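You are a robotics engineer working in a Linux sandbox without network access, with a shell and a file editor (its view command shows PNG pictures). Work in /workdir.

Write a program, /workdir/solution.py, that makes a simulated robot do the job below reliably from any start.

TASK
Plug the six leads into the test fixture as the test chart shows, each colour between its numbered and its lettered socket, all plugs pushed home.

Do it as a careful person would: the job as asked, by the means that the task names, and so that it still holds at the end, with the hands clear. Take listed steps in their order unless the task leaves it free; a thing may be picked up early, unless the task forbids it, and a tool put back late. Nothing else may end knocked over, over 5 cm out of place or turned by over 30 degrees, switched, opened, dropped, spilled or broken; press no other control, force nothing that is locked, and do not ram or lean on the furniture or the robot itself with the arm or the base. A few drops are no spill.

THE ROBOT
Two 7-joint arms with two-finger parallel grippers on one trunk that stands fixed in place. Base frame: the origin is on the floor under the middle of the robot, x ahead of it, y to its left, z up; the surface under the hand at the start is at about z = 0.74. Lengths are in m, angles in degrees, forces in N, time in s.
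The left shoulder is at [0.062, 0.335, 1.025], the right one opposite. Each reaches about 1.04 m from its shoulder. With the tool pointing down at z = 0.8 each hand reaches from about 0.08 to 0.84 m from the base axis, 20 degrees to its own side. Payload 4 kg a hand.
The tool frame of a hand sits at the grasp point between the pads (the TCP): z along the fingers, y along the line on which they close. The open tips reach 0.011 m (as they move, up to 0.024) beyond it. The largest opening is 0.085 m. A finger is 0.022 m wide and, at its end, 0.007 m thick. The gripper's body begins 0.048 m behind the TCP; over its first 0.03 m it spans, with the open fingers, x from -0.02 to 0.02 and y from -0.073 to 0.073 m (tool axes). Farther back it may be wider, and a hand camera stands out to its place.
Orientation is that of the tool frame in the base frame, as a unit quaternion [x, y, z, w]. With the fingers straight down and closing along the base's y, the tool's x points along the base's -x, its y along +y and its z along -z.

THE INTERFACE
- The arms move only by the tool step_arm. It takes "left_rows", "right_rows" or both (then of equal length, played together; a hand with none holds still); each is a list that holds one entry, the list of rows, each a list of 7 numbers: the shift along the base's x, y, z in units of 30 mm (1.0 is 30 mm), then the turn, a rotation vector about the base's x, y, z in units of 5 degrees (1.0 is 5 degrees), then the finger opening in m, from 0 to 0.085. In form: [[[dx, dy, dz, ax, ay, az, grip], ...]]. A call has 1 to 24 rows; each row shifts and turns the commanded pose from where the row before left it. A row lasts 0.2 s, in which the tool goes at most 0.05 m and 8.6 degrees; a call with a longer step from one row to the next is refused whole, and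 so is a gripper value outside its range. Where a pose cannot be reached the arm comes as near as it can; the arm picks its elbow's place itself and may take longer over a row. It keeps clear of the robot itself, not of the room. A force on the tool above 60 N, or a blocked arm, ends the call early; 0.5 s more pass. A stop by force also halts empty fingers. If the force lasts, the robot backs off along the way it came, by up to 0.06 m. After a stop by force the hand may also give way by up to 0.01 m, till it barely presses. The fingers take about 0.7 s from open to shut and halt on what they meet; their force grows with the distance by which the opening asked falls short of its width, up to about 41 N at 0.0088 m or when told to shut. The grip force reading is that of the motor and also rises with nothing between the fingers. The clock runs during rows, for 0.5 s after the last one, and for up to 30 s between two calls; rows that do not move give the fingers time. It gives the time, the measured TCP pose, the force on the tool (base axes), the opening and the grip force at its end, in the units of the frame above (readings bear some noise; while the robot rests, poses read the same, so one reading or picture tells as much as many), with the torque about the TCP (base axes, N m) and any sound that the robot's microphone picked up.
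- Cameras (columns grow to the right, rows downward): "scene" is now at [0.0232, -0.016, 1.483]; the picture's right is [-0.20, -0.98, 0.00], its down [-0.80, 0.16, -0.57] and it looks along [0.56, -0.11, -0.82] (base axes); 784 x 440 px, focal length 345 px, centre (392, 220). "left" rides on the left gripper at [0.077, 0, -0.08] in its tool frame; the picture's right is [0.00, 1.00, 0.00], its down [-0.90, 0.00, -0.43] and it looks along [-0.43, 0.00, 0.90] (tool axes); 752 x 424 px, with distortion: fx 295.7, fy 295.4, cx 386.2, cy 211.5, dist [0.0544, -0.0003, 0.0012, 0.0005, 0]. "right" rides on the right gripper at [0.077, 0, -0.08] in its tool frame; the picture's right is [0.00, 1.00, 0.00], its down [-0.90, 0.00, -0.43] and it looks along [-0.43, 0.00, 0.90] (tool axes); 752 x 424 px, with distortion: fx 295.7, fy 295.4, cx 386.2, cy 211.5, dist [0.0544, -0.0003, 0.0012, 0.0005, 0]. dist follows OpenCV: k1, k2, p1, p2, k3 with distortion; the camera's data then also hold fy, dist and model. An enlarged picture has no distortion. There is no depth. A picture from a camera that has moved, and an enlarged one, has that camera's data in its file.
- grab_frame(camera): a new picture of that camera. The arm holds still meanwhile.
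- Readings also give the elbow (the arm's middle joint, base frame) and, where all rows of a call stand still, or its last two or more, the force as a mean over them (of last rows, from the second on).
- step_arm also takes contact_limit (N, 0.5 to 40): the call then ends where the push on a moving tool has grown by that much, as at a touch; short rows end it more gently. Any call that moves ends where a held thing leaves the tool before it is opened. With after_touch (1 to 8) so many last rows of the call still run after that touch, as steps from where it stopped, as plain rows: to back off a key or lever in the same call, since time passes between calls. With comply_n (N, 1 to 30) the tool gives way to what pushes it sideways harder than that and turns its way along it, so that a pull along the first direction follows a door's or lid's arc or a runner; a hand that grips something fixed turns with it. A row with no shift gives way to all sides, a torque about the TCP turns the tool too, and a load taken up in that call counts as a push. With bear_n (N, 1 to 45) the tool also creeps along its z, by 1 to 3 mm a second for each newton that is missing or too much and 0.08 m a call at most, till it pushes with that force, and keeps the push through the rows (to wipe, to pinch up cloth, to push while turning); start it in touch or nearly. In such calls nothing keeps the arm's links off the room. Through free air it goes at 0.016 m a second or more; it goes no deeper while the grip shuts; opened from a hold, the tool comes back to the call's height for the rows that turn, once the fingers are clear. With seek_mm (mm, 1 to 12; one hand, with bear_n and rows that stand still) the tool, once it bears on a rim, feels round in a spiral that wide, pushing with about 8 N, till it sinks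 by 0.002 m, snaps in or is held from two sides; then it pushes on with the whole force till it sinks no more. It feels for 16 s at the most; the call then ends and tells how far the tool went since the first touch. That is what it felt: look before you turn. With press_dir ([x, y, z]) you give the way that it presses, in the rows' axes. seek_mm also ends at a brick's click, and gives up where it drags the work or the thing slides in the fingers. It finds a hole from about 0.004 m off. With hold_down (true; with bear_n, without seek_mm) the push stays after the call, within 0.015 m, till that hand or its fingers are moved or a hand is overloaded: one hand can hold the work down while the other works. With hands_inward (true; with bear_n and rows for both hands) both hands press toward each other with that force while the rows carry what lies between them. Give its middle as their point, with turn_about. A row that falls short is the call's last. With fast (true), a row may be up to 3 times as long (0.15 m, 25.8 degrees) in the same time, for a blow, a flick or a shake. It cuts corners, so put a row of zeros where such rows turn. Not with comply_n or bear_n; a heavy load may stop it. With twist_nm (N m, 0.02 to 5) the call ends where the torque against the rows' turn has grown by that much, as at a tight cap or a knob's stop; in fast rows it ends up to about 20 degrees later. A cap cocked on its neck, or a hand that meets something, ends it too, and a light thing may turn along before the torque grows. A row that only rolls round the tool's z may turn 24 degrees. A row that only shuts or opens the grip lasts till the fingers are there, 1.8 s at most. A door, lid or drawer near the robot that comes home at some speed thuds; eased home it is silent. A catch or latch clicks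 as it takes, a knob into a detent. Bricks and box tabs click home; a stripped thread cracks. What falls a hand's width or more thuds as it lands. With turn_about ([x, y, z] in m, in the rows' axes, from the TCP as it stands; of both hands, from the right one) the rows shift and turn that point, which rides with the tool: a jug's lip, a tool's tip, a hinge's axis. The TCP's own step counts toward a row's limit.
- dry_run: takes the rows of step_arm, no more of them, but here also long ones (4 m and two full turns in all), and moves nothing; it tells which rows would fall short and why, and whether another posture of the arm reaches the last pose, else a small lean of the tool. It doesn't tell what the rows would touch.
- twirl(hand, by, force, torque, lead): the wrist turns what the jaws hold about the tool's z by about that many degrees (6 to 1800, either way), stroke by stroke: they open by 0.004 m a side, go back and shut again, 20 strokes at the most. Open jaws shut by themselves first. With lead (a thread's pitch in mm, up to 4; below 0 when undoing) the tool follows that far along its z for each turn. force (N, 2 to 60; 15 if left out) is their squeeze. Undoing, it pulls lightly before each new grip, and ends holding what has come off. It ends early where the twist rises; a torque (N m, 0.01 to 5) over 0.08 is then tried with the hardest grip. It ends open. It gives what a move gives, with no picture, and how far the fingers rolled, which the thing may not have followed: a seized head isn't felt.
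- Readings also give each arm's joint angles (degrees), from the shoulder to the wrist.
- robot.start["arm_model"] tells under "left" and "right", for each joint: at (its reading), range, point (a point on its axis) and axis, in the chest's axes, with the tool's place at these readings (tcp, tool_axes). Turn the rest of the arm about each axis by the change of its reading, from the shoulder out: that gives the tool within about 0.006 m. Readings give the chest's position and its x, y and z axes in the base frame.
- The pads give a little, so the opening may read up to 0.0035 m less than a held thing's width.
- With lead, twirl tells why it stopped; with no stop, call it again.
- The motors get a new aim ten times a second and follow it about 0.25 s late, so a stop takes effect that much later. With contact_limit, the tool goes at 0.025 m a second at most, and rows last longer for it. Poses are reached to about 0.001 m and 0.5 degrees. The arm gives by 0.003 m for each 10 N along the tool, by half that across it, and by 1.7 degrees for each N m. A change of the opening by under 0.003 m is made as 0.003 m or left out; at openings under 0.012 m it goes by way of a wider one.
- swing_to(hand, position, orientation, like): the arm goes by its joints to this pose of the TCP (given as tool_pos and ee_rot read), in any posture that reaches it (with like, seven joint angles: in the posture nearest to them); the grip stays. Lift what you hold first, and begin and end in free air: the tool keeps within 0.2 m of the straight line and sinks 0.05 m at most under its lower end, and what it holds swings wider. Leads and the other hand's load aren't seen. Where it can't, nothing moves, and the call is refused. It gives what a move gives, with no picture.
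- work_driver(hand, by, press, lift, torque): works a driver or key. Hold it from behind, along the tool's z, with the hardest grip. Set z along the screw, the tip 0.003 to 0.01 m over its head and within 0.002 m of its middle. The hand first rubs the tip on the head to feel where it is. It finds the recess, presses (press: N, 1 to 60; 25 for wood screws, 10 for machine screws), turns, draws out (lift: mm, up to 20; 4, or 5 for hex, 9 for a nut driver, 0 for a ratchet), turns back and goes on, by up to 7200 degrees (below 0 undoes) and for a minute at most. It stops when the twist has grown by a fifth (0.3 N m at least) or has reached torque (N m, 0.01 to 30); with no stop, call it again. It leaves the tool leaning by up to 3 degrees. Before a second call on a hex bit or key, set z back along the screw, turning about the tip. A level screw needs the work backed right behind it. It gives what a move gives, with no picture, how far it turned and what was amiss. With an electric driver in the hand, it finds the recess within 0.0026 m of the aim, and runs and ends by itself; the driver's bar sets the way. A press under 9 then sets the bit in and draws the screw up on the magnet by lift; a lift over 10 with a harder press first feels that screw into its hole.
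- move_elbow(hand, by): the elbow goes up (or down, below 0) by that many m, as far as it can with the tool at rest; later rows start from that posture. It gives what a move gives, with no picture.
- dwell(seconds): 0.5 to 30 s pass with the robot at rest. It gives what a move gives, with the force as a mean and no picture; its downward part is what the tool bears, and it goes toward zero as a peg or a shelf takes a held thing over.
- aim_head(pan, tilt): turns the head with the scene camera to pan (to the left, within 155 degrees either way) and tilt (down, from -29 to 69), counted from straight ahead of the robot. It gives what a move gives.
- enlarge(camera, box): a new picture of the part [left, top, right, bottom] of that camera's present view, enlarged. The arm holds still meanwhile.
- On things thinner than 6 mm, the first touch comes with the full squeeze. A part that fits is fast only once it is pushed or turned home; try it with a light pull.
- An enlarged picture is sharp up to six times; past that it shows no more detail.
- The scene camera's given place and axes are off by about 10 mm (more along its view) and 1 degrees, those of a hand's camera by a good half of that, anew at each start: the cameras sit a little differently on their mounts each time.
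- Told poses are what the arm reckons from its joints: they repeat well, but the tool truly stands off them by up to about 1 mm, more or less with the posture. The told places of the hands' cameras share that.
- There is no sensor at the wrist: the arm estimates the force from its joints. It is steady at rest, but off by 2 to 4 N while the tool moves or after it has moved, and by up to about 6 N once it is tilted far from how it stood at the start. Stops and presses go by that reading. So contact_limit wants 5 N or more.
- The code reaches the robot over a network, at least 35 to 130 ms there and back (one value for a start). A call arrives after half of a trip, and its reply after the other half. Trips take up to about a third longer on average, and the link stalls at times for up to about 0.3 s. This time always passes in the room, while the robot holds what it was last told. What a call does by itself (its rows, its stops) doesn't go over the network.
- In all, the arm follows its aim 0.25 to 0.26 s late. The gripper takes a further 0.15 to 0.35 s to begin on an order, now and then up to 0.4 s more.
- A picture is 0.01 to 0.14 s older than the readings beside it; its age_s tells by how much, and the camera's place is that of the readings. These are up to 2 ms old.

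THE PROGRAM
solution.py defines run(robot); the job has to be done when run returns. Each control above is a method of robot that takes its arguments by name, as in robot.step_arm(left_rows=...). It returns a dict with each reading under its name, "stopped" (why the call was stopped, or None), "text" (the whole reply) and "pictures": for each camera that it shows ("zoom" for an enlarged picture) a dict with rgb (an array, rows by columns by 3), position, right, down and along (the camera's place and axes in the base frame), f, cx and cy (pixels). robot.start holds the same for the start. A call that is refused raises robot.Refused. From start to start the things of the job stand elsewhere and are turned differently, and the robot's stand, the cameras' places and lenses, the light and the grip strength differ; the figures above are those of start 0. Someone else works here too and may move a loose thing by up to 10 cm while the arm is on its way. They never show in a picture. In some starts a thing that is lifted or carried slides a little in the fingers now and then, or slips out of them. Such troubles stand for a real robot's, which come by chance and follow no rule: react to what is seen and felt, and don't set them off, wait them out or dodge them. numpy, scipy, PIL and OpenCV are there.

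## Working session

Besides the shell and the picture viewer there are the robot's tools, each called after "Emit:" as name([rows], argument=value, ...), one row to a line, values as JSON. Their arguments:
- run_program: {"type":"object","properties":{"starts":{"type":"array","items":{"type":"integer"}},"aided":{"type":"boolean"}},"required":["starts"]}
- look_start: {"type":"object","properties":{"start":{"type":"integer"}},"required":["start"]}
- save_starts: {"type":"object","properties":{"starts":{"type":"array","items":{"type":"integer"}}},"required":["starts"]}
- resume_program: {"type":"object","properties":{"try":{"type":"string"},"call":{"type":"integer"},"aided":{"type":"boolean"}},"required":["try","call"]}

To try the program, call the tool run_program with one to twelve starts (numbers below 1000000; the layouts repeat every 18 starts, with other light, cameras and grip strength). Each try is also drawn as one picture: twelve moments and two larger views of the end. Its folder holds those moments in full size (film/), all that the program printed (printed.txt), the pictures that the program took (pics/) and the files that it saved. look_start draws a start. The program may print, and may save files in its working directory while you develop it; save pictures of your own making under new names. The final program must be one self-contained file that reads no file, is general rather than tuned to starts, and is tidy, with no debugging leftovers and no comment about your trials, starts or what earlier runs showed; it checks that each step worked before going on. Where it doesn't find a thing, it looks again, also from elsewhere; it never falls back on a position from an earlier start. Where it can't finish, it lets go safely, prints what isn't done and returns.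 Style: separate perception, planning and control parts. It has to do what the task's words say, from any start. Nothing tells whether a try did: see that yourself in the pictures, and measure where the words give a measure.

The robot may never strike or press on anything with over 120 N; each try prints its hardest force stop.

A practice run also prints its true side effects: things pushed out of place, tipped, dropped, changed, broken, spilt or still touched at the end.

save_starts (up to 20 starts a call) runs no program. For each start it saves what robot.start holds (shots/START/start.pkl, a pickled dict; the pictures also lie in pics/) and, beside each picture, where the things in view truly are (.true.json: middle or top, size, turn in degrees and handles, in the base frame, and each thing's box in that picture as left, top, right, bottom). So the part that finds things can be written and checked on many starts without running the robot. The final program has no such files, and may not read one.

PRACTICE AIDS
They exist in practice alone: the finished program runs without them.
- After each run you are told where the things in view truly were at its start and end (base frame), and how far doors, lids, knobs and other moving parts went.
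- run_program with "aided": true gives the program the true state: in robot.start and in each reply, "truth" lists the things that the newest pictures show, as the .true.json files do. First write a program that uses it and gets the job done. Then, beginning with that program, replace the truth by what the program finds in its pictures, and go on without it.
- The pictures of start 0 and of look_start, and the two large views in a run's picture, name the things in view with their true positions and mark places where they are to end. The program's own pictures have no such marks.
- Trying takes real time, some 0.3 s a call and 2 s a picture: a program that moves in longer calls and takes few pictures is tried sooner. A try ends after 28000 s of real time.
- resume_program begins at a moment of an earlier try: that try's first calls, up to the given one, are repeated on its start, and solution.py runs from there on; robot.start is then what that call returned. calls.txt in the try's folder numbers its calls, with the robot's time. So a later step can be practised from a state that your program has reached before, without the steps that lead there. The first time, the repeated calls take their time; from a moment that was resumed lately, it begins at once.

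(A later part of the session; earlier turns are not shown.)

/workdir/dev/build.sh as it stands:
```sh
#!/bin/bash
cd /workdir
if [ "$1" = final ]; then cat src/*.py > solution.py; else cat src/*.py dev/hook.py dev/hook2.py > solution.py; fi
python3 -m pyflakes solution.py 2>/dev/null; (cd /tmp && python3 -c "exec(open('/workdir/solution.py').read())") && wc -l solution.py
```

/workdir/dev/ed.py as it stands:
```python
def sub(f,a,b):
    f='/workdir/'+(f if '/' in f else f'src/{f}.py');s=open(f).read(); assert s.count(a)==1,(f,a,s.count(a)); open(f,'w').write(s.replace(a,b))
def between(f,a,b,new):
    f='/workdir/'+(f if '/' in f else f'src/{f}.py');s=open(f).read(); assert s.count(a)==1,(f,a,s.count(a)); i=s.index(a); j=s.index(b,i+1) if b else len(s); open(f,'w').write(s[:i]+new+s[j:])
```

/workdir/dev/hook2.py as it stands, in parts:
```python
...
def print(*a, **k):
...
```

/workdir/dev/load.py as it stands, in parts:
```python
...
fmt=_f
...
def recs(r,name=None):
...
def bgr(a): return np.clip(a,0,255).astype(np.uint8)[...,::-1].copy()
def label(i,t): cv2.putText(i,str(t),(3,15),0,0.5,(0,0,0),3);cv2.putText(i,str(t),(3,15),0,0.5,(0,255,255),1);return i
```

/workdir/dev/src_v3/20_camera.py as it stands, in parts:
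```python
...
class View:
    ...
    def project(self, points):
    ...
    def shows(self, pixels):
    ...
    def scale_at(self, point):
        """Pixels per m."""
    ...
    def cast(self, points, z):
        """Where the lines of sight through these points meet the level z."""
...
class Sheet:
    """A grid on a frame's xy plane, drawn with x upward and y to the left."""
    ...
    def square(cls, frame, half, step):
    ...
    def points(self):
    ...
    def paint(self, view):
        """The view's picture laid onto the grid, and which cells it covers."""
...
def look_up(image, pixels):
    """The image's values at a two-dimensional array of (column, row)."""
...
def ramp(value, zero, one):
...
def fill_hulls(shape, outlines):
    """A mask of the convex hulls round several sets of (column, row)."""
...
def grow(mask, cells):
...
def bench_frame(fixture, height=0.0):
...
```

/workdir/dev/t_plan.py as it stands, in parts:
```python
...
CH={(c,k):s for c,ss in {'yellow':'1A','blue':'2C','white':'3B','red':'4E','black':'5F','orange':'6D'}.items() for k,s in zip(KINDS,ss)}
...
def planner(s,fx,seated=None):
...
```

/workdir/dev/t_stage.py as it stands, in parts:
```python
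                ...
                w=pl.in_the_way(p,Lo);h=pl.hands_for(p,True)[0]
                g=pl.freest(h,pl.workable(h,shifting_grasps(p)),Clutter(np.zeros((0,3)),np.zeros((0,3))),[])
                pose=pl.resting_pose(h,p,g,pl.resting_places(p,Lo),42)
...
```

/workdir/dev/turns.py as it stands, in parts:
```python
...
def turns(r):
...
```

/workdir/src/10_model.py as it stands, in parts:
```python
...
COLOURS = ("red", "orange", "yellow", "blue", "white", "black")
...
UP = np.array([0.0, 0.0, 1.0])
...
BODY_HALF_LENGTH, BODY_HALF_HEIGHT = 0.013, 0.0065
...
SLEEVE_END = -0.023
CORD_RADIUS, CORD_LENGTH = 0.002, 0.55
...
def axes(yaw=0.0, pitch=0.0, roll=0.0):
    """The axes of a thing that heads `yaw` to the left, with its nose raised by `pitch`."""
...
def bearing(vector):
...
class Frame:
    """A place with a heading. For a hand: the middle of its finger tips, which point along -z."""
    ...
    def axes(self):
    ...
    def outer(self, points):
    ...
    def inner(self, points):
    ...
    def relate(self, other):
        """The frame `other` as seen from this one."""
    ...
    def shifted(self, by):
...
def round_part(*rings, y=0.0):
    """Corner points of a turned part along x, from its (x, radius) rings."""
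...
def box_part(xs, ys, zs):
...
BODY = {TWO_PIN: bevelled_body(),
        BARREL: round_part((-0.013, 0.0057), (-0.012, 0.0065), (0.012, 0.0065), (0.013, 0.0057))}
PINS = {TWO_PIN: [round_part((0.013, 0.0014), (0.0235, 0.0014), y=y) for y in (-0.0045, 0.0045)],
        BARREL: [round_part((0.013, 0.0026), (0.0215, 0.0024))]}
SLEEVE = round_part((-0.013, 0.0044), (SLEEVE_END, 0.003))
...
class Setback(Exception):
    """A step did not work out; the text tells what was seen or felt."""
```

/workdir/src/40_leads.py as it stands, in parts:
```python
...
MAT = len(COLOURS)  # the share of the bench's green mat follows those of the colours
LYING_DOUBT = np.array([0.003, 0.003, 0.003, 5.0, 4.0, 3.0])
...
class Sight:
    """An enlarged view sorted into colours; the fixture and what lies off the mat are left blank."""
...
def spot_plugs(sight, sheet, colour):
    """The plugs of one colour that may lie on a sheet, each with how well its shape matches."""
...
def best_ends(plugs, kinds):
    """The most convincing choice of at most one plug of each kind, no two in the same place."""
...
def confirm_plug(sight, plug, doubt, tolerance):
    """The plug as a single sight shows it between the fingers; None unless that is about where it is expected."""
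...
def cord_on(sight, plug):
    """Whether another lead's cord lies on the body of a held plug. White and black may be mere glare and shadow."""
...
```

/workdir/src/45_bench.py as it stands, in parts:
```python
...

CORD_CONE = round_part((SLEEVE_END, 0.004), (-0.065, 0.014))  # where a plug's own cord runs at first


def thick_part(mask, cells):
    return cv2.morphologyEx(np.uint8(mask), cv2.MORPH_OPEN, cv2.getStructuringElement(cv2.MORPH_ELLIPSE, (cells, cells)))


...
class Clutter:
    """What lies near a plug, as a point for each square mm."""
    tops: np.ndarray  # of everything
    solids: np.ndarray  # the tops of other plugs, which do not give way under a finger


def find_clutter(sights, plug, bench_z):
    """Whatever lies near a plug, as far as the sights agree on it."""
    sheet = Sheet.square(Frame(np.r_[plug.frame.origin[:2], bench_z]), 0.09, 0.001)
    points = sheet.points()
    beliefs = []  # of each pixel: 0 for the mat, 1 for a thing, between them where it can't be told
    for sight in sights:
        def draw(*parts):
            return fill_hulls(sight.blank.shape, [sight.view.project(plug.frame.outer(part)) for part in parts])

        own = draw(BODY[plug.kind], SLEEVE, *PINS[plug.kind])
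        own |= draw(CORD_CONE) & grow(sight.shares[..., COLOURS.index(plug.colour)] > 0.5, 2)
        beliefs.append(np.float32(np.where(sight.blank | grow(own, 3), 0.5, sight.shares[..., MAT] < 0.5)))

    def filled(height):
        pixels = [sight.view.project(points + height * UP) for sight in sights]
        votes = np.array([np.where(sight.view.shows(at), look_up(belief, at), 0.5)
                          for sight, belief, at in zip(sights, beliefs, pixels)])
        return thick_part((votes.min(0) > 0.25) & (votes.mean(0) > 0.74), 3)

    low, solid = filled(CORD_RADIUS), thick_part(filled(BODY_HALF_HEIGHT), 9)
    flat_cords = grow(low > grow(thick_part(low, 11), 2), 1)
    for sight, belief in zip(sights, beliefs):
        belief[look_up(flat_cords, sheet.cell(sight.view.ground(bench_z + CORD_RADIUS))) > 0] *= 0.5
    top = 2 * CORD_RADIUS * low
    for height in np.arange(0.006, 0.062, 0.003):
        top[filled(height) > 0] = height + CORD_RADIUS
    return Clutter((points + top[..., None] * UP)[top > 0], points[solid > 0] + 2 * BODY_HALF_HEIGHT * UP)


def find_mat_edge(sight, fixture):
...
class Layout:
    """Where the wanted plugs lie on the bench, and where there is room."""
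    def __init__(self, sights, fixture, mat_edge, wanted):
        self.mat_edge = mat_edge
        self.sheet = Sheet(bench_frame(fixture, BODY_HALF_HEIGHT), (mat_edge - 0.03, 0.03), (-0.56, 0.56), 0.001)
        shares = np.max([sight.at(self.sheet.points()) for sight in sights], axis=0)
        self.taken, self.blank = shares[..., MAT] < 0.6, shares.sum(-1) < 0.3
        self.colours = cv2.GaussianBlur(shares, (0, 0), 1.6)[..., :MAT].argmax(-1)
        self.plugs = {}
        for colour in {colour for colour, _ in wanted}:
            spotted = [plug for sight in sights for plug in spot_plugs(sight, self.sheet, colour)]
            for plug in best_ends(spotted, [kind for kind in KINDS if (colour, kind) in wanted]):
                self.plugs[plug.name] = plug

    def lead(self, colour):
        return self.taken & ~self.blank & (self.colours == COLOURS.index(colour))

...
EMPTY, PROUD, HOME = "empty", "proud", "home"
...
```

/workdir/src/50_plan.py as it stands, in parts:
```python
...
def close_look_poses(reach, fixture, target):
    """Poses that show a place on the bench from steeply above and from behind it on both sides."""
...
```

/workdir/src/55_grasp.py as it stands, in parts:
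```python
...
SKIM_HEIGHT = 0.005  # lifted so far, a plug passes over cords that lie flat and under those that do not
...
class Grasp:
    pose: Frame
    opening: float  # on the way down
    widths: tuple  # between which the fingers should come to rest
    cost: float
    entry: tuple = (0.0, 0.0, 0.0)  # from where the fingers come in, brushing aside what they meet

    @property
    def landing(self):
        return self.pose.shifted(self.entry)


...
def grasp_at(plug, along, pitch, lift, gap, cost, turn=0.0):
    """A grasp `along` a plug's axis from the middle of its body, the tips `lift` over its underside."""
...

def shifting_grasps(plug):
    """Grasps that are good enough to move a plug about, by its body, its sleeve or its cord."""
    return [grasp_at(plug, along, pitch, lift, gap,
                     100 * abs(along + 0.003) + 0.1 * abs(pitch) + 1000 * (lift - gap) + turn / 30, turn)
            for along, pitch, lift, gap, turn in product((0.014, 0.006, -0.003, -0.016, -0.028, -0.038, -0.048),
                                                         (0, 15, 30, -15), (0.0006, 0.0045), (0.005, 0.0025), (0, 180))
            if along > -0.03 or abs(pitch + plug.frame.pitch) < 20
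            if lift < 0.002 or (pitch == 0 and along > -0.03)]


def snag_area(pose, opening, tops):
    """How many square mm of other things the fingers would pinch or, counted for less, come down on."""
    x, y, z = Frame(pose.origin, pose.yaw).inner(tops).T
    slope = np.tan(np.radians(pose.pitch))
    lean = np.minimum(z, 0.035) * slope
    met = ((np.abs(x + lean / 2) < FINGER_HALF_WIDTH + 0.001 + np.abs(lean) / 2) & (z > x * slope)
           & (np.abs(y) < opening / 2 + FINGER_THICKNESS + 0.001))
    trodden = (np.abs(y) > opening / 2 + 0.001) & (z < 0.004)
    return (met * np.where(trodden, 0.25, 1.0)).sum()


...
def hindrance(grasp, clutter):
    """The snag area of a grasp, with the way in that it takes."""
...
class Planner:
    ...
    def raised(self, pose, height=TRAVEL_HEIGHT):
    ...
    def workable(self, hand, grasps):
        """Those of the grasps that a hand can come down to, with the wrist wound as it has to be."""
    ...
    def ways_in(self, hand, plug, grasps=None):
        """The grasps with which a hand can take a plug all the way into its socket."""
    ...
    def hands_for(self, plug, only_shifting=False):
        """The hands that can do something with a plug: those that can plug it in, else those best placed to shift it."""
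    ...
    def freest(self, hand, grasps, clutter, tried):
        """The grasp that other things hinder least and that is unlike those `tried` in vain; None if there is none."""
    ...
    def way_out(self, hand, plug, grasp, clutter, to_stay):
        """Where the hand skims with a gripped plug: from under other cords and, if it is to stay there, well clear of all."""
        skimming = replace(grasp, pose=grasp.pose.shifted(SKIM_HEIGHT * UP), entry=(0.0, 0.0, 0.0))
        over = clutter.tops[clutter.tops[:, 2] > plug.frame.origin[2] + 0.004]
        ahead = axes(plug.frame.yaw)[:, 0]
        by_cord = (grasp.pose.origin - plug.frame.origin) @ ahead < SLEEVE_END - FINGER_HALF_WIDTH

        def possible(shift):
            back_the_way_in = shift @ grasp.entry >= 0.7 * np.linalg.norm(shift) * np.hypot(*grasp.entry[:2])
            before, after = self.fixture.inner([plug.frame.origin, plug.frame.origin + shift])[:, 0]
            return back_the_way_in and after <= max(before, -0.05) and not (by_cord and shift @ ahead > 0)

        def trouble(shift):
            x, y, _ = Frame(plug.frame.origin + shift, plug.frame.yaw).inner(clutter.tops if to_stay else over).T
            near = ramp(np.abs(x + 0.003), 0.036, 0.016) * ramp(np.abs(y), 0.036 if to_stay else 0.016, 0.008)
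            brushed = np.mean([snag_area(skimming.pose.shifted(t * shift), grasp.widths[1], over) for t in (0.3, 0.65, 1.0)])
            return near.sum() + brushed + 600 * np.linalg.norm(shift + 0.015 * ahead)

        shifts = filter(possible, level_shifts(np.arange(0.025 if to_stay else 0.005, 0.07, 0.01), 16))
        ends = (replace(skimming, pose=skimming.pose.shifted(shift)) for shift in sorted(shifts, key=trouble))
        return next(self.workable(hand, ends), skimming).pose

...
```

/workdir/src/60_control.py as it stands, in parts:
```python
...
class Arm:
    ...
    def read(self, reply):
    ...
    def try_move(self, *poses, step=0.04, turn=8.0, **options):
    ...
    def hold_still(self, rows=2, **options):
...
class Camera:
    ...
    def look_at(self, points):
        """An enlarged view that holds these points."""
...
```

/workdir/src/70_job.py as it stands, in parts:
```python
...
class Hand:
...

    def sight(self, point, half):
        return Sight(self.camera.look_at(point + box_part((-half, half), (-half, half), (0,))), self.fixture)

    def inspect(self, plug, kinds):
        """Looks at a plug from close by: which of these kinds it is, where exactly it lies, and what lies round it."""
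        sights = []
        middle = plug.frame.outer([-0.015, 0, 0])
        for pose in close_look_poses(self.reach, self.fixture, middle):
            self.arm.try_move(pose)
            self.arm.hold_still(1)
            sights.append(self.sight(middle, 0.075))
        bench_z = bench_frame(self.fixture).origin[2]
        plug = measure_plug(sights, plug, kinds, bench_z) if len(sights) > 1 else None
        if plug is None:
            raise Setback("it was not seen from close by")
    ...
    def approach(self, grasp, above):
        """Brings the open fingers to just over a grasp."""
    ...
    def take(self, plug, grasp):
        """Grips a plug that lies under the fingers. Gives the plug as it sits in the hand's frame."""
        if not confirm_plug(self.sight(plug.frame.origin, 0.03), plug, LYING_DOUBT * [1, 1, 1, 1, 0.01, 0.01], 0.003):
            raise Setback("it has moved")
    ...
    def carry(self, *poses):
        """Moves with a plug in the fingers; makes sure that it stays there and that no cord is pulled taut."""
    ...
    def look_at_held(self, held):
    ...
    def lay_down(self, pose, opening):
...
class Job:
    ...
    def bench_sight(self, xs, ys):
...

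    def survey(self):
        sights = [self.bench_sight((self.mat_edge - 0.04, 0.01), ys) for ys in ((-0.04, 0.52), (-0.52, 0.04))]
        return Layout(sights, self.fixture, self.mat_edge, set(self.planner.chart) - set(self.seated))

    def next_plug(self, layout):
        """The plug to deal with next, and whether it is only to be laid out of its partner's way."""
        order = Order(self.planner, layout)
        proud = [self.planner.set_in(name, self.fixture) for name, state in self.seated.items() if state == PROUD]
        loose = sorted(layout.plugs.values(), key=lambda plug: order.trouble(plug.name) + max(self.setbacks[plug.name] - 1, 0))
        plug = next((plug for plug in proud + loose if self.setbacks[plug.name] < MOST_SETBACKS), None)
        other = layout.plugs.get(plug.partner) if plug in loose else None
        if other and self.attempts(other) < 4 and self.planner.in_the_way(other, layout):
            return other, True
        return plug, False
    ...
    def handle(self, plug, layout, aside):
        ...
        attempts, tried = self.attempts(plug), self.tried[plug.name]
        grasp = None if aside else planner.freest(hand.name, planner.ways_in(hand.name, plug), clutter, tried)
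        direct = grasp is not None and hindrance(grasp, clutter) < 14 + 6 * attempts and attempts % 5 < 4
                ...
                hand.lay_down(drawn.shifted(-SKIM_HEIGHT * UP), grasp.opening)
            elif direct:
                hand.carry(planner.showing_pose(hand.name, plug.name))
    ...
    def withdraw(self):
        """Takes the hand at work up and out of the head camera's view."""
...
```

View /workdir/dev/a.png

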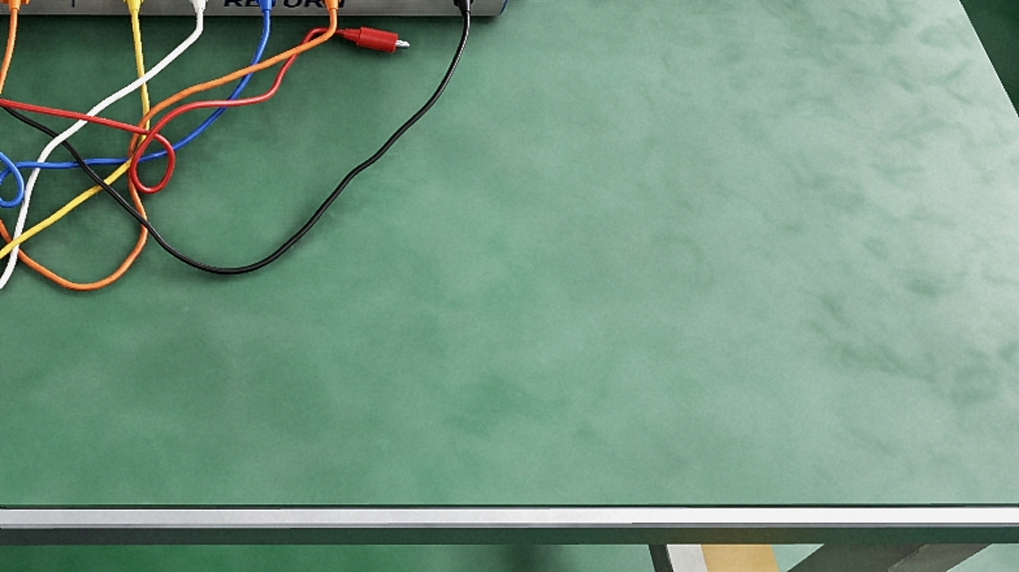

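```bash
cd /workdir && cat > /tmp/e5.py <<'E'
exec(open('/workdir/dev/ed.py').read())
between('45_bench','CORD_CONE = ','def thick_part','')
sub('45_bench','''do not give way under a finger
''','''do not give way under a finger
    cord: list  # frames along the plug's own cord, which is no part of the rest


def trace_cord(sights, plug, bench_z):
    """Frames along a plug's cord, 1 cm apart and heading toward the plug, as far as the sights show it."""
    index = COLOURS.index(plug.colour)
    images = [cv2.GaussianBlur(sight.shares[..., index] - 0.5 * sight.shares[..., MAT], (0, 0),
                               0.001 * sight.view.scale_at(plug.frame.origin)) for sight in sights]

    def evidence(points):
        pixels = [sight.view.project(points) for sight in sights]
        return np.mean([look_up(image, at) * sight.view.shows(at) for sight, image, at in zip(sights, images, pixels)], axis=0)

    paths, scores = plug.frame.outer([[[-BODY_HALF_LENGTH, 0, 0], [SLEEVE_END, 0, 0]]]), np.zeros(1)
    swerves = box_part(*[(-0.007, -0.0035, -0.0013, 0.0, 0.0013, 0.0035, 0.007)] * 3)
    for _ in range(13):
        ways = paths[:, -1:] - paths[:, -2:-1] + swerves
        ends = paths[:, -1:] + 0.01 * ways / np.linalg.norm(ways, axis=-1, keepdims=True)
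        ends[..., 2] = ends[..., 2].clip(bench_z + CORD_RADIUS)
        totals = scores[:, None] + evidence(ends) + evidence((ends + paths[:, -1:]) / 2) - 12000 * (swerves ** 2).sum(1)
        kept = np.unravel_index(np.argsort(-totals, axis=None)[:200], totals.shape)
        paths, scores = np.concatenate([paths[kept[0]], ends[kept][:, None]], axis=1), totals[kept]
    path, seen = paths[0], evidence(paths[:1])[0] > 0.4
    frames = []
    for step in range(2, len(path) - 1):
        if not seen[step - 2:step + 1].any():
            break
        way = path[step - 1] - path[step + 1]
        frames += [Frame(path[step], bearing(way), bearing((np.hypot(*way[:2]), way[2])))] * int(seen[step])
    return frames
''')
sub('45_bench','''    points = sheet.points()
    beliefs''','''    points, cord = sheet.points(), trace_cord(sights, plug, bench_z)
    beliefs''')
between('45_bench','''        def draw(*parts):''','''        beliefs.append''','''        def draw(frames, parts):
            return fill_hulls(sight.blank.shape, [sight.view.project(frame.outer(part)) for frame, part in product(frames, parts)])

        own = draw([plug.frame], [BODY[plug.kind], SLEEVE, *PINS[plug.kind]])
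        own |= ((draw([plug.frame], [round_part((SLEEVE_END, 0.004), (-0.04, 0.008))])
                 | draw(cord, [round_part((-0.013, 0.006), (0.013, 0.006))]))
                & grow(sight.shares[..., COLOURS.index(plug.colour)] > 0.5, 2))
''')
sub('45_bench','2 * BODY_HALF_HEIGHT * UP)','2 * BODY_HALF_HEIGHT * UP, cord)')
sub('55_grasp','''brushing aside what they meet
''','''brushing aside what they meet
    by_cord: bool = False
''')
between('55_grasp','def shifting_grasps(','def snag_area(','''def shifting_grasps(plug):
    """Grasps that are good enough to move a plug about, by its body or its sleeve."""
    return [grasp_at(plug, along, pitch, lift, gap,
                     100 * abs(along + 0.003) + 0.1 * abs(pitch) + 1000 * (lift - gap) + turn / 30, turn)
            for along, pitch, lift, gap, turn in product((0.014, 0.006, -0.003, -0.016, -0.028),
                                                         (0, 15, 30, -15), (0.0006, 0.0045), (0.005, 0.0025), (0, 180))
            if lift < 0.002 or pitch == 0]


def cord_grasps(cord):
    """Grasps for drawing a plug along by its cord."""
    return [Grasp(Frame(frame.origin - 0.006 * UP, frame.yaw + turn, pitch), 0.008 + 2 * gap, (0.001, 0.0055),
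                  6 + index + 0.1 * abs(pitch) + 0.1 * abs(frame.pitch) - 1000 * gap + turn / 30, by_cord=True)
            for (index, frame), pitch, gap, turn in product(enumerate(cord), (0, 15), (0.005, 0.0025), (0, 180))]


''')
between('55_grasp','''        ahead = axes(plug.frame.yaw)[:, 0]
        by_cord''','''        shifts = filter(''','''        ahead = axes(bearing(plug.frame.origin - grasp.pose.origin) if grasp.by_cord else plug.frame.yaw)[:, 0]

        def depth(shift):
            return self.fixture.inner(plug.frame.origin + shift)[0]

        def possible(shift):
            back_the_way_in = shift @ grasp.entry >= 0.7 * np.linalg.norm(shift) * np.hypot(*grasp.entry[:2])
            return depth(shift) <= max(depth(0.0), -0.05) and (shift @ ahead <= 0 if grasp.by_cord else back_the_way_in)

        def trouble(shift):
            x, y, _ = Frame(plug.frame.origin + shift, plug.frame.yaw).inner(clutter.tops if to_stay else over).T
            near = ramp(np.abs(x + 0.003), 0.036, 0.016) * ramp(np.abs(y), 0.036 if to_stay else 0.016, 0.008)
            brushed = np.mean([snag_area(skimming.pose.shifted(t * shift), grasp.widths[1], over) for t in (0.3, 0.65, 1.0)])
            return near.sum() + brushed + 600 * np.linalg.norm(shift + 0.015 * ahead) + 5000 * to_stay * max(depth(shift) + 0.08, 0)

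''')
sub('70_job','''        if not confirm_plug(self.sight(plug.frame.origin, 0.03), plug, LYING_DOUBT * [1, 1, 1, 1, 0.01, 0.01], 0.003):''','''        doubt = LYING_DOUBT * [1, 1, 1, 1, 0.01, 0.01]
        if not (grasp.by_cord or confirm_plug(self.sight(plug.frame.origin, 0.03), plug, doubt, 0.003)):''')
between('70_job','''        grasp = None if aside else planner.freest''','''            elif direct:''','''        plugging = None if aside else planner.freest(hand.name, planner.ways_in(hand.name, plug), clutter, tried)
        direct = plugging is not None and hindrance(plugging, clutter) < 14 + 6 * attempts and attempts % 5 < 4
        shifting = planner.workable(hand.name, shifting_grasps(plug) + cord_grasps(clutter.cord))
        grasp = plugging if direct else planner.freest(hand.name, shifting, clutter, tried)
        if grasp is None:
            raise Setback("there is no way to take it")
        tried.append(grasp)
        self.setbacks[plug.name] += not direct and self.shifts[plug.name] > 1
        self.shifts[plug.name] += not direct
        only_drawn = grasp.by_cord or (plugging is not None and not direct and attempts % 5 < 3)
        drawn = planner.way_out(hand.name, plug, grasp, clutter, only_drawn)
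        hand.approach(grasp, planner.raised(grasp.landing))
        held = hand.take(plug, grasp)
        try:
            hand.carry(grasp.pose.shifted(SKIM_HEIGHT * UP), drawn)
            if not only_drawn:
                hand.carry(planner.raised(drawn))
            if only_drawn or (attempts < 6 and cord_on(*hand.look_at_held(held))):
                hand.lay_down(drawn.shifted(-SKIM_HEIGHT * UP), grasp.opening)
''')
between('70_job','''    def survey(self):''','''    def next_plug(''','''    def survey(self):
        """Finds the loose plugs with the head camera, and with the hands' cameras if that misses one."""
        wanted = set(self.planner.chart) - set(self.seated)
        sights = [self.bench_sight((self.mat_edge - 0.04, 0.01), ys) for ys in ((-0.04, 0.52), (-0.52, 0.04))]
        layout = Layout(sights, self.fixture, self.mat_edge, wanted)
        for hand in self.hands.values():
            if wanted - set(layout.plugs):
                self.at_work = hand
                layout.add_plugs(hand.scan(self.mat_edge), wanted - set(layout.plugs))
                self.withdraw()
        return layout

''')
sub('70_job','''    def inspect(self, plug, kinds):''','''    def scan(self, mat_edge):
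        """Sights of this hand's side of the bench."""
        sights = []
        for x, y in ((-0.09, 0.45), (-0.09, 0.25), (-0.09, 0.05), (-0.26, 0.05), (-0.26, 0.25), (-0.26, 0.45)):
            target = bench_frame(self.fixture).outer([x, self.reach.side * y, 0])
            for pose in close_look_poses(self.reach, self.fixture, target)[-1:]:
                self.arm.try_move(pose)
                self.arm.hold_still(1)
                sights.append(self.sight(target, 0.12, mat_edge))
        return sights

    def inspect(self, plug, kinds):''')
sub('70_job','''    def sight(self, point, half):
        return Sight(self.camera.look_at(point + box_part((-half, half), (-half, half), (0,))), self.fixture)''','''    def sight(self, point, half, mat_edge=-np.inf):
        return Sight(self.camera.look_at(point + box_part((-half, half), (-half, half), (0,))), self.fixture, mat_edge)''')
between('45_bench','''        for colour in {colour for colour, _ in wanted}:''','''    def lead(''','''        self.add_plugs(sights, wanted)

    def add_plugs(self, sights, wanted):
        known = [plug.frame.origin for plug in self.plugs.values()]
        for colour in {colour for colour, _ in wanted}:
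            spotted = [plug for sight in sights for plug in spot_plugs(sight, self.sheet, colour)
                       if all(np.linalg.norm(plug.frame.origin - place) > 0.012 for place in known)]
            for plug in best_ends(spotted, [kind for kind in KINDS if (colour, kind) in wanted]):
                self.plugs[plug.name] = plug

''')
sub('dev/t_stage.py','np.zeros((0,3))),[])','np.zeros((0,3)),[]),[])\n                if g is None: continue')
E
python3 /tmp/e5.py; dev/build.sh
cat > dev/t_re.py <<'E'
exec(open('/workdir/dev/t_plan.py').read().split("if __name__")[0])
# replan recorded turns with the present code: t_re.py NNN '{start:[turn]}'
import turns as TT
ims=[]
for s,ids in eval(sys.argv[2]).items():
    run=f'{sys.argv[1]}_start{s}';T=TT.turns(run);R=list(recs(run,'find_clutter,layout'))
    for i in ids:
        lo=[r for r in R if r[0]=='layout' and r[1]<=T[i]['call']][-1][2];fx=lo[1]
        (S,p,bz),_,_=[r for r in R if r[0]=='find_clutter' and r[1]>T[i]['call']][0][2]
        S=[Sight(x.view,fx) for x in S];t0=time.time();cl=find_clutter(S,p,bz);t1=time.time()
        pl=planner(s,fx,{n:HOME for n in CH if n not in lo[3]});h=pl.hands_for(p)[0]
        g0=pl.freest(h,pl.ways_in(h,p),cl,[]);direct=g0 is not None and hindrance(g0,cl)<14
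        g=g0 if direct else pl.freest(h,pl.workable(h,shifting_grasps(p)+cord_grasps(cl.cord)),cl,[])
        w=pl.way_out(h,p,g,cl,not direct)
        print(s,i,T[i]['n'],T[i]['f'],direct,g0 and round(hindrance(g0,cl)),fmt(p.frame.relate(g.pose)),round(hindrance(g,cl)),np.round(np.array(g.entry)*1000),'cord z',[round((f.origin[2]-bz)*1000) for f in cl.cord],f'{t1-t0:.1f} {time.time()-t1:.1f}s')
        sh=Sheet.square(Frame(p.frame.outer([-.015,0,0])),0.075,0.15/339);im=bgr(sh.paint(S[0].view)[0])
        cell=lambda q:np.int32(sh.cell(S[0].view.cast(q,sh.frame.origin[2])))
        for c in cell(cl.solids)[::5]: cv2.circle(im,tuple(c),0,(255,255,0),-1)
        for f in cl.cord: cv2.circle(im,tuple(cell(f.origin)),2,(255,0,255),-1)
        for pose,col in ((w,(0,255,0)),(g.landing,(0,0,0)),(g.pose,(255,255,255))):
            for k in (-1,1): cv2.polylines(im,[cv2.convexHull(np.int32(sh.cell(pose.outer(box_part((-.011,.011),(k*g.opening/2,k*(g.opening/2+.007)),(0,))))))],True,col,1)
        ims.append(label(im,f'{s}:{i} '+('direct' if direct else 'shift')+(' low' if 0<g.entry[2]<.01 else '')))
while len(ims)%5: ims.append(ims[0]*0)
cv2.imwrite('/workdir/dev/b.png',np.vstack([np.hstack(ims[i:i+5]) for i in range(0,len(ims),5)]))
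E
python3 dev/t_re.py 014 '{1:[3,5,6,22,26,27],3:[4,5,18],9:[7,11],0:[7],2:[5],10:[6],13:[9]}'
```

```text
2015 solution.py
1 3 kT T True 0 (-5.0 -0.0 -3.2 | 0.0 12.0 0.0) 0 [  8. -11.   1.] cord z [6, 6, 6, 6, 5, 4, 2, 2] 0.7 0.3s
1 5 yB s True 9 (-5.0 -0.0 -3.2 | 0.0 12.0 0.0) 9 [33. -7.  1.] cord z [2, 3, 4, 6, 7, 7, 8] 0.7 0.2s
1 6 yB s!dos True 4 (-5.0 -0.0 -3.2 | -0.0 12.0 -0.0) 4 [44. -2.  1.] cord z [5, 3, 4, 5, 6, 7, 9, 12] 0.7 0.2s
1 22 kT se False 159 (14.0 -0.0 -2.0 | 0.0 -0.0 -0.0) 24 [ 8.  8. 14.] cord z [8, 9, 10] 0.7 1.3s
1 26 yB e!ihm False 16 (-61.9 4.8 -3.1 | -17.7 2.8 0.9) 0 [0. 0. 0.] cord z [10, 11, 12, 13, 13, 12, 12, 12, 11, 11, 11, 10] 0.6 0.3s
1 27 yB !iws True 5 (-5.0 0.0 -3.2 | 0.0 12.0 0.0) 5 [-15.  18.   1.] cord z [9, 11, 13, 13, 12, 12, 11, 10, 9, 7, 3, 2] 0.7 0.2s
3 4 yB T True 12 (-5.0 -0.0 -3.2 | 0.0 12.0 0.0) 12 [0. 0. 0.] cord z [7, 9, 10, 10, 9, 8, 8, 8, 8, 8, 8, 8] 0.6 0.1s
3 5 yB sR!iws True 4 (-9.5 0.0 -1.4 | 0.0 3.0 -0.0) 4 [-22.  26.   1.] cord z [7, 7, 8, 8, 8, 7, 6, 6, 6, 7, 7, 7] 0.6 0.2s
3 18 bB e!dos True 6 (-5.0 -0.0 -3.2 | 0.0 12.0 0.0) 6 [-7. 23.  1.] cord z [6, 6, 5, 4, 2, 2, 2, 2, 2, 2, 2, 2] 0.7 0.2s
9 7 oT s True 10 (-5.0 0.0 0.3 | 0.0 12.0 -0.0) 10 [-33.  -7.   1.] cord z [6, 5, 4, 2, 2, 2, 2, 2] 0.7 0.7s
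9 11 kT p-12eR False None (-31.8 0.0 -5.9 | 1.2 26.5 -0.2) 0 [0. 0. 0.] cord z [15, 16, 15, 15, 14, 14, 12] 0.9 0.4s
0 7 kT s True 5 (-5.0 -0.0 0.3 | 0.0 12.0 0.0) 5 [-41. -15.   1.] cord z [6, 5, 4, 2, 2, 2, 2, 2, 2] 0.6 0.4s
2 5 yB s True 5 (-5.0 -0.0 -3.2 | 0.0 12.0 -0.0) 5 [23. -7.  1.] cord z [6, 8, 9, 9, 9, 9, 9, 8] 1.0 0.2s
10 6 yT s True 3 (-5.0 -0.0 -3.2 | 0.0 12.0 -0.0) 3 [24.  2.  1.] cord z [5, 4, 2, 2, 2, 2, 2, 2] 0.6 0.3s
13 9 yT eR False None (-28.0 -0.0 -3.1 | 0.0 15.0 -0.0) 0 [ 0. 24. 14.] cord z [6, 5, 3, 2, 2, 2, 2] 0.7 0.5s
```

View /workdir/dev/b.png

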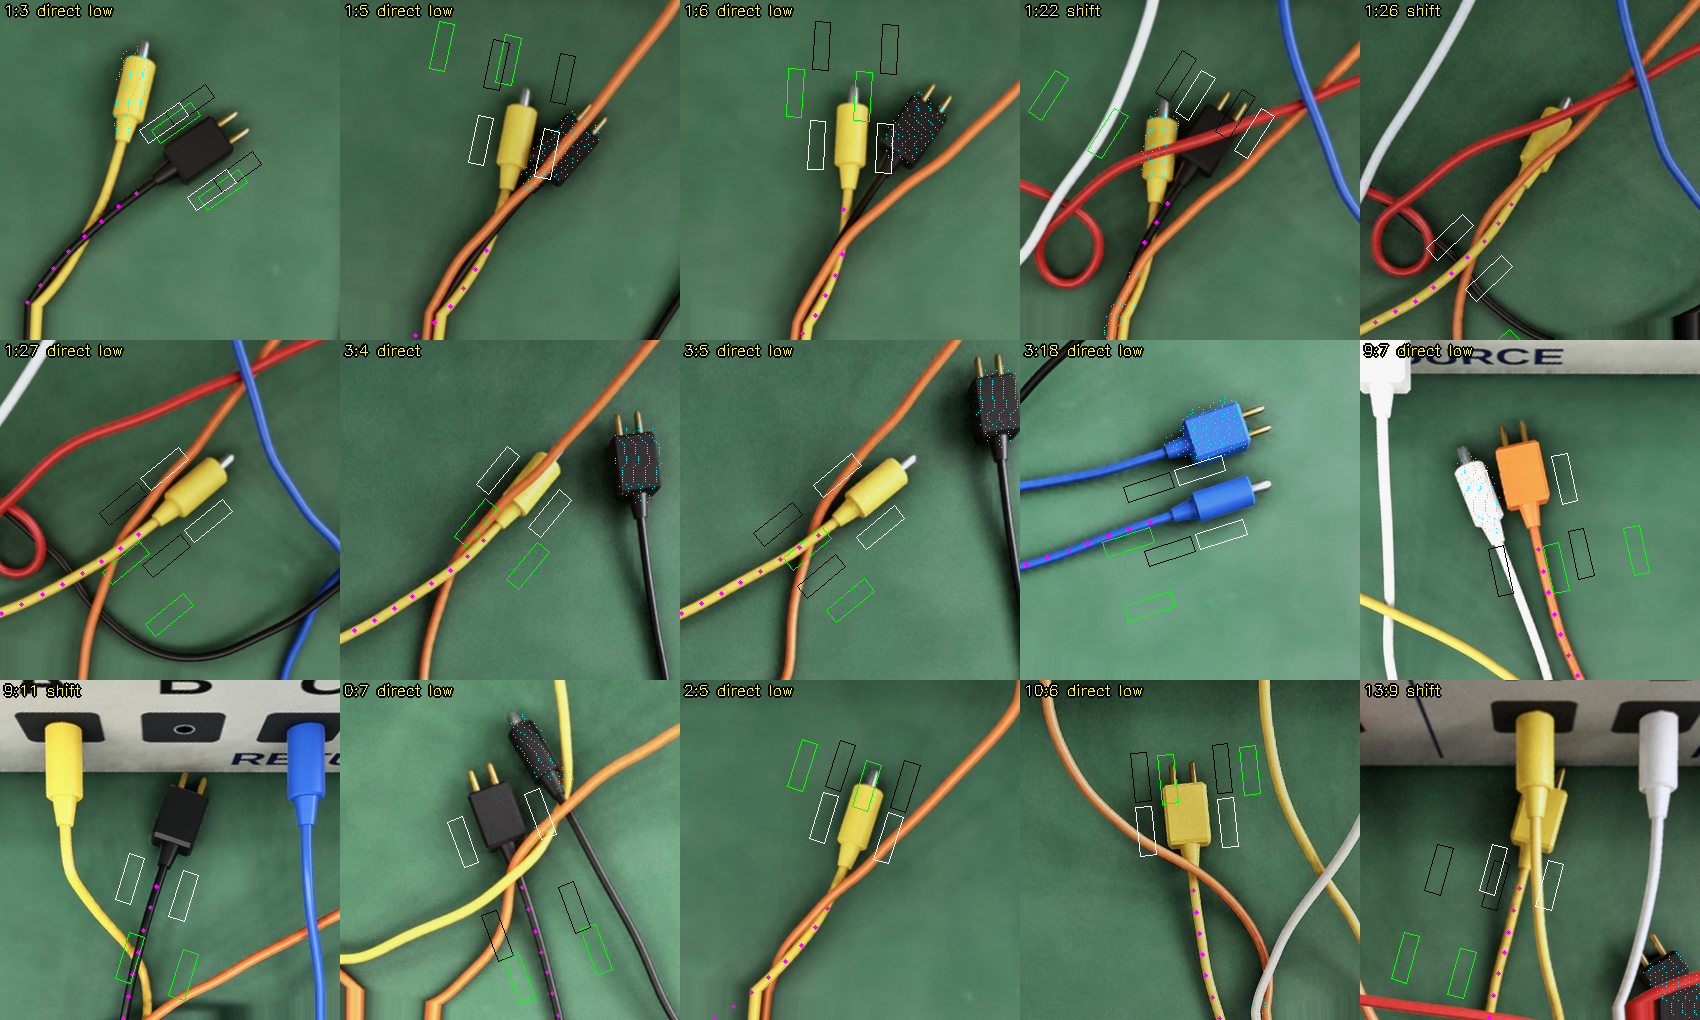

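```bash
cd /workdir; wc -l src/*; ls dev runs | head -150
```

```text
  163 src/10_model.py
  202 src/20_camera.py
  106 src/30_chart.py
  275 src/40_leads.py
  135 src/45_bench.py
   81 src/50_plan.py
  288 src/55_grasp.py
   83 src/57_order.py
  161 src/60_control.py
  401 src/70_job.py
 1895 total
dev:
a.png
b.png
base.py
build.sh
cal0.py
cal1.py
collect.py
ed.py
faces.pkl
gv.py
hook.py
hook2.py
init.pkl
init.py
init_m.py
initp.pkl
ins.py
load.py
look.py
m1.png
m2.png
m3.png
mont.py
old.py
r8.pkl
s10.png
s11.png
s5.png
s7.png
src_v1
src_v2
src_v3
surv.py
surv0.py
survm.py
t_chart.py
t_clut.py
t_conf.py
t_cov.py
t_face.py
t_fit.py
t_fix.py
t_free.py
t_gb.py
t_hue.py
t_order.py
t_plan.py
t_re.py
t_search.py
t_sh.py
t_spot.py
t_stage.py
t_surv.py
trap.py
turns.py
unseen.pkl
unseen.py
unseen_v.py
v1.py
v2.py
v3.py
v4.py
v5.py
v6.py
v7.py
x0.npy
x_push.py
x_reach.py

runs:
002_start0
003_start0
004_start0
005_start0
007_start11
007_start13
007_start14
007_start16
007_start3
007_start4
008_start0
008_start13
008_start3
008_start4
009_start1
009_start10
009_start11
009_start12
009_start14
009_start15
009_start2
009_start5
009_start6
009_start7
009_start8
009_start9
010_start15
011_start15
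012_start15
013_start15
014_start0
014_start1
014_start10
014_start12
014_start13
014_start2
014_start3
014_start4
014_start5
014_start7
014_start8
014_start9
015_start0
```

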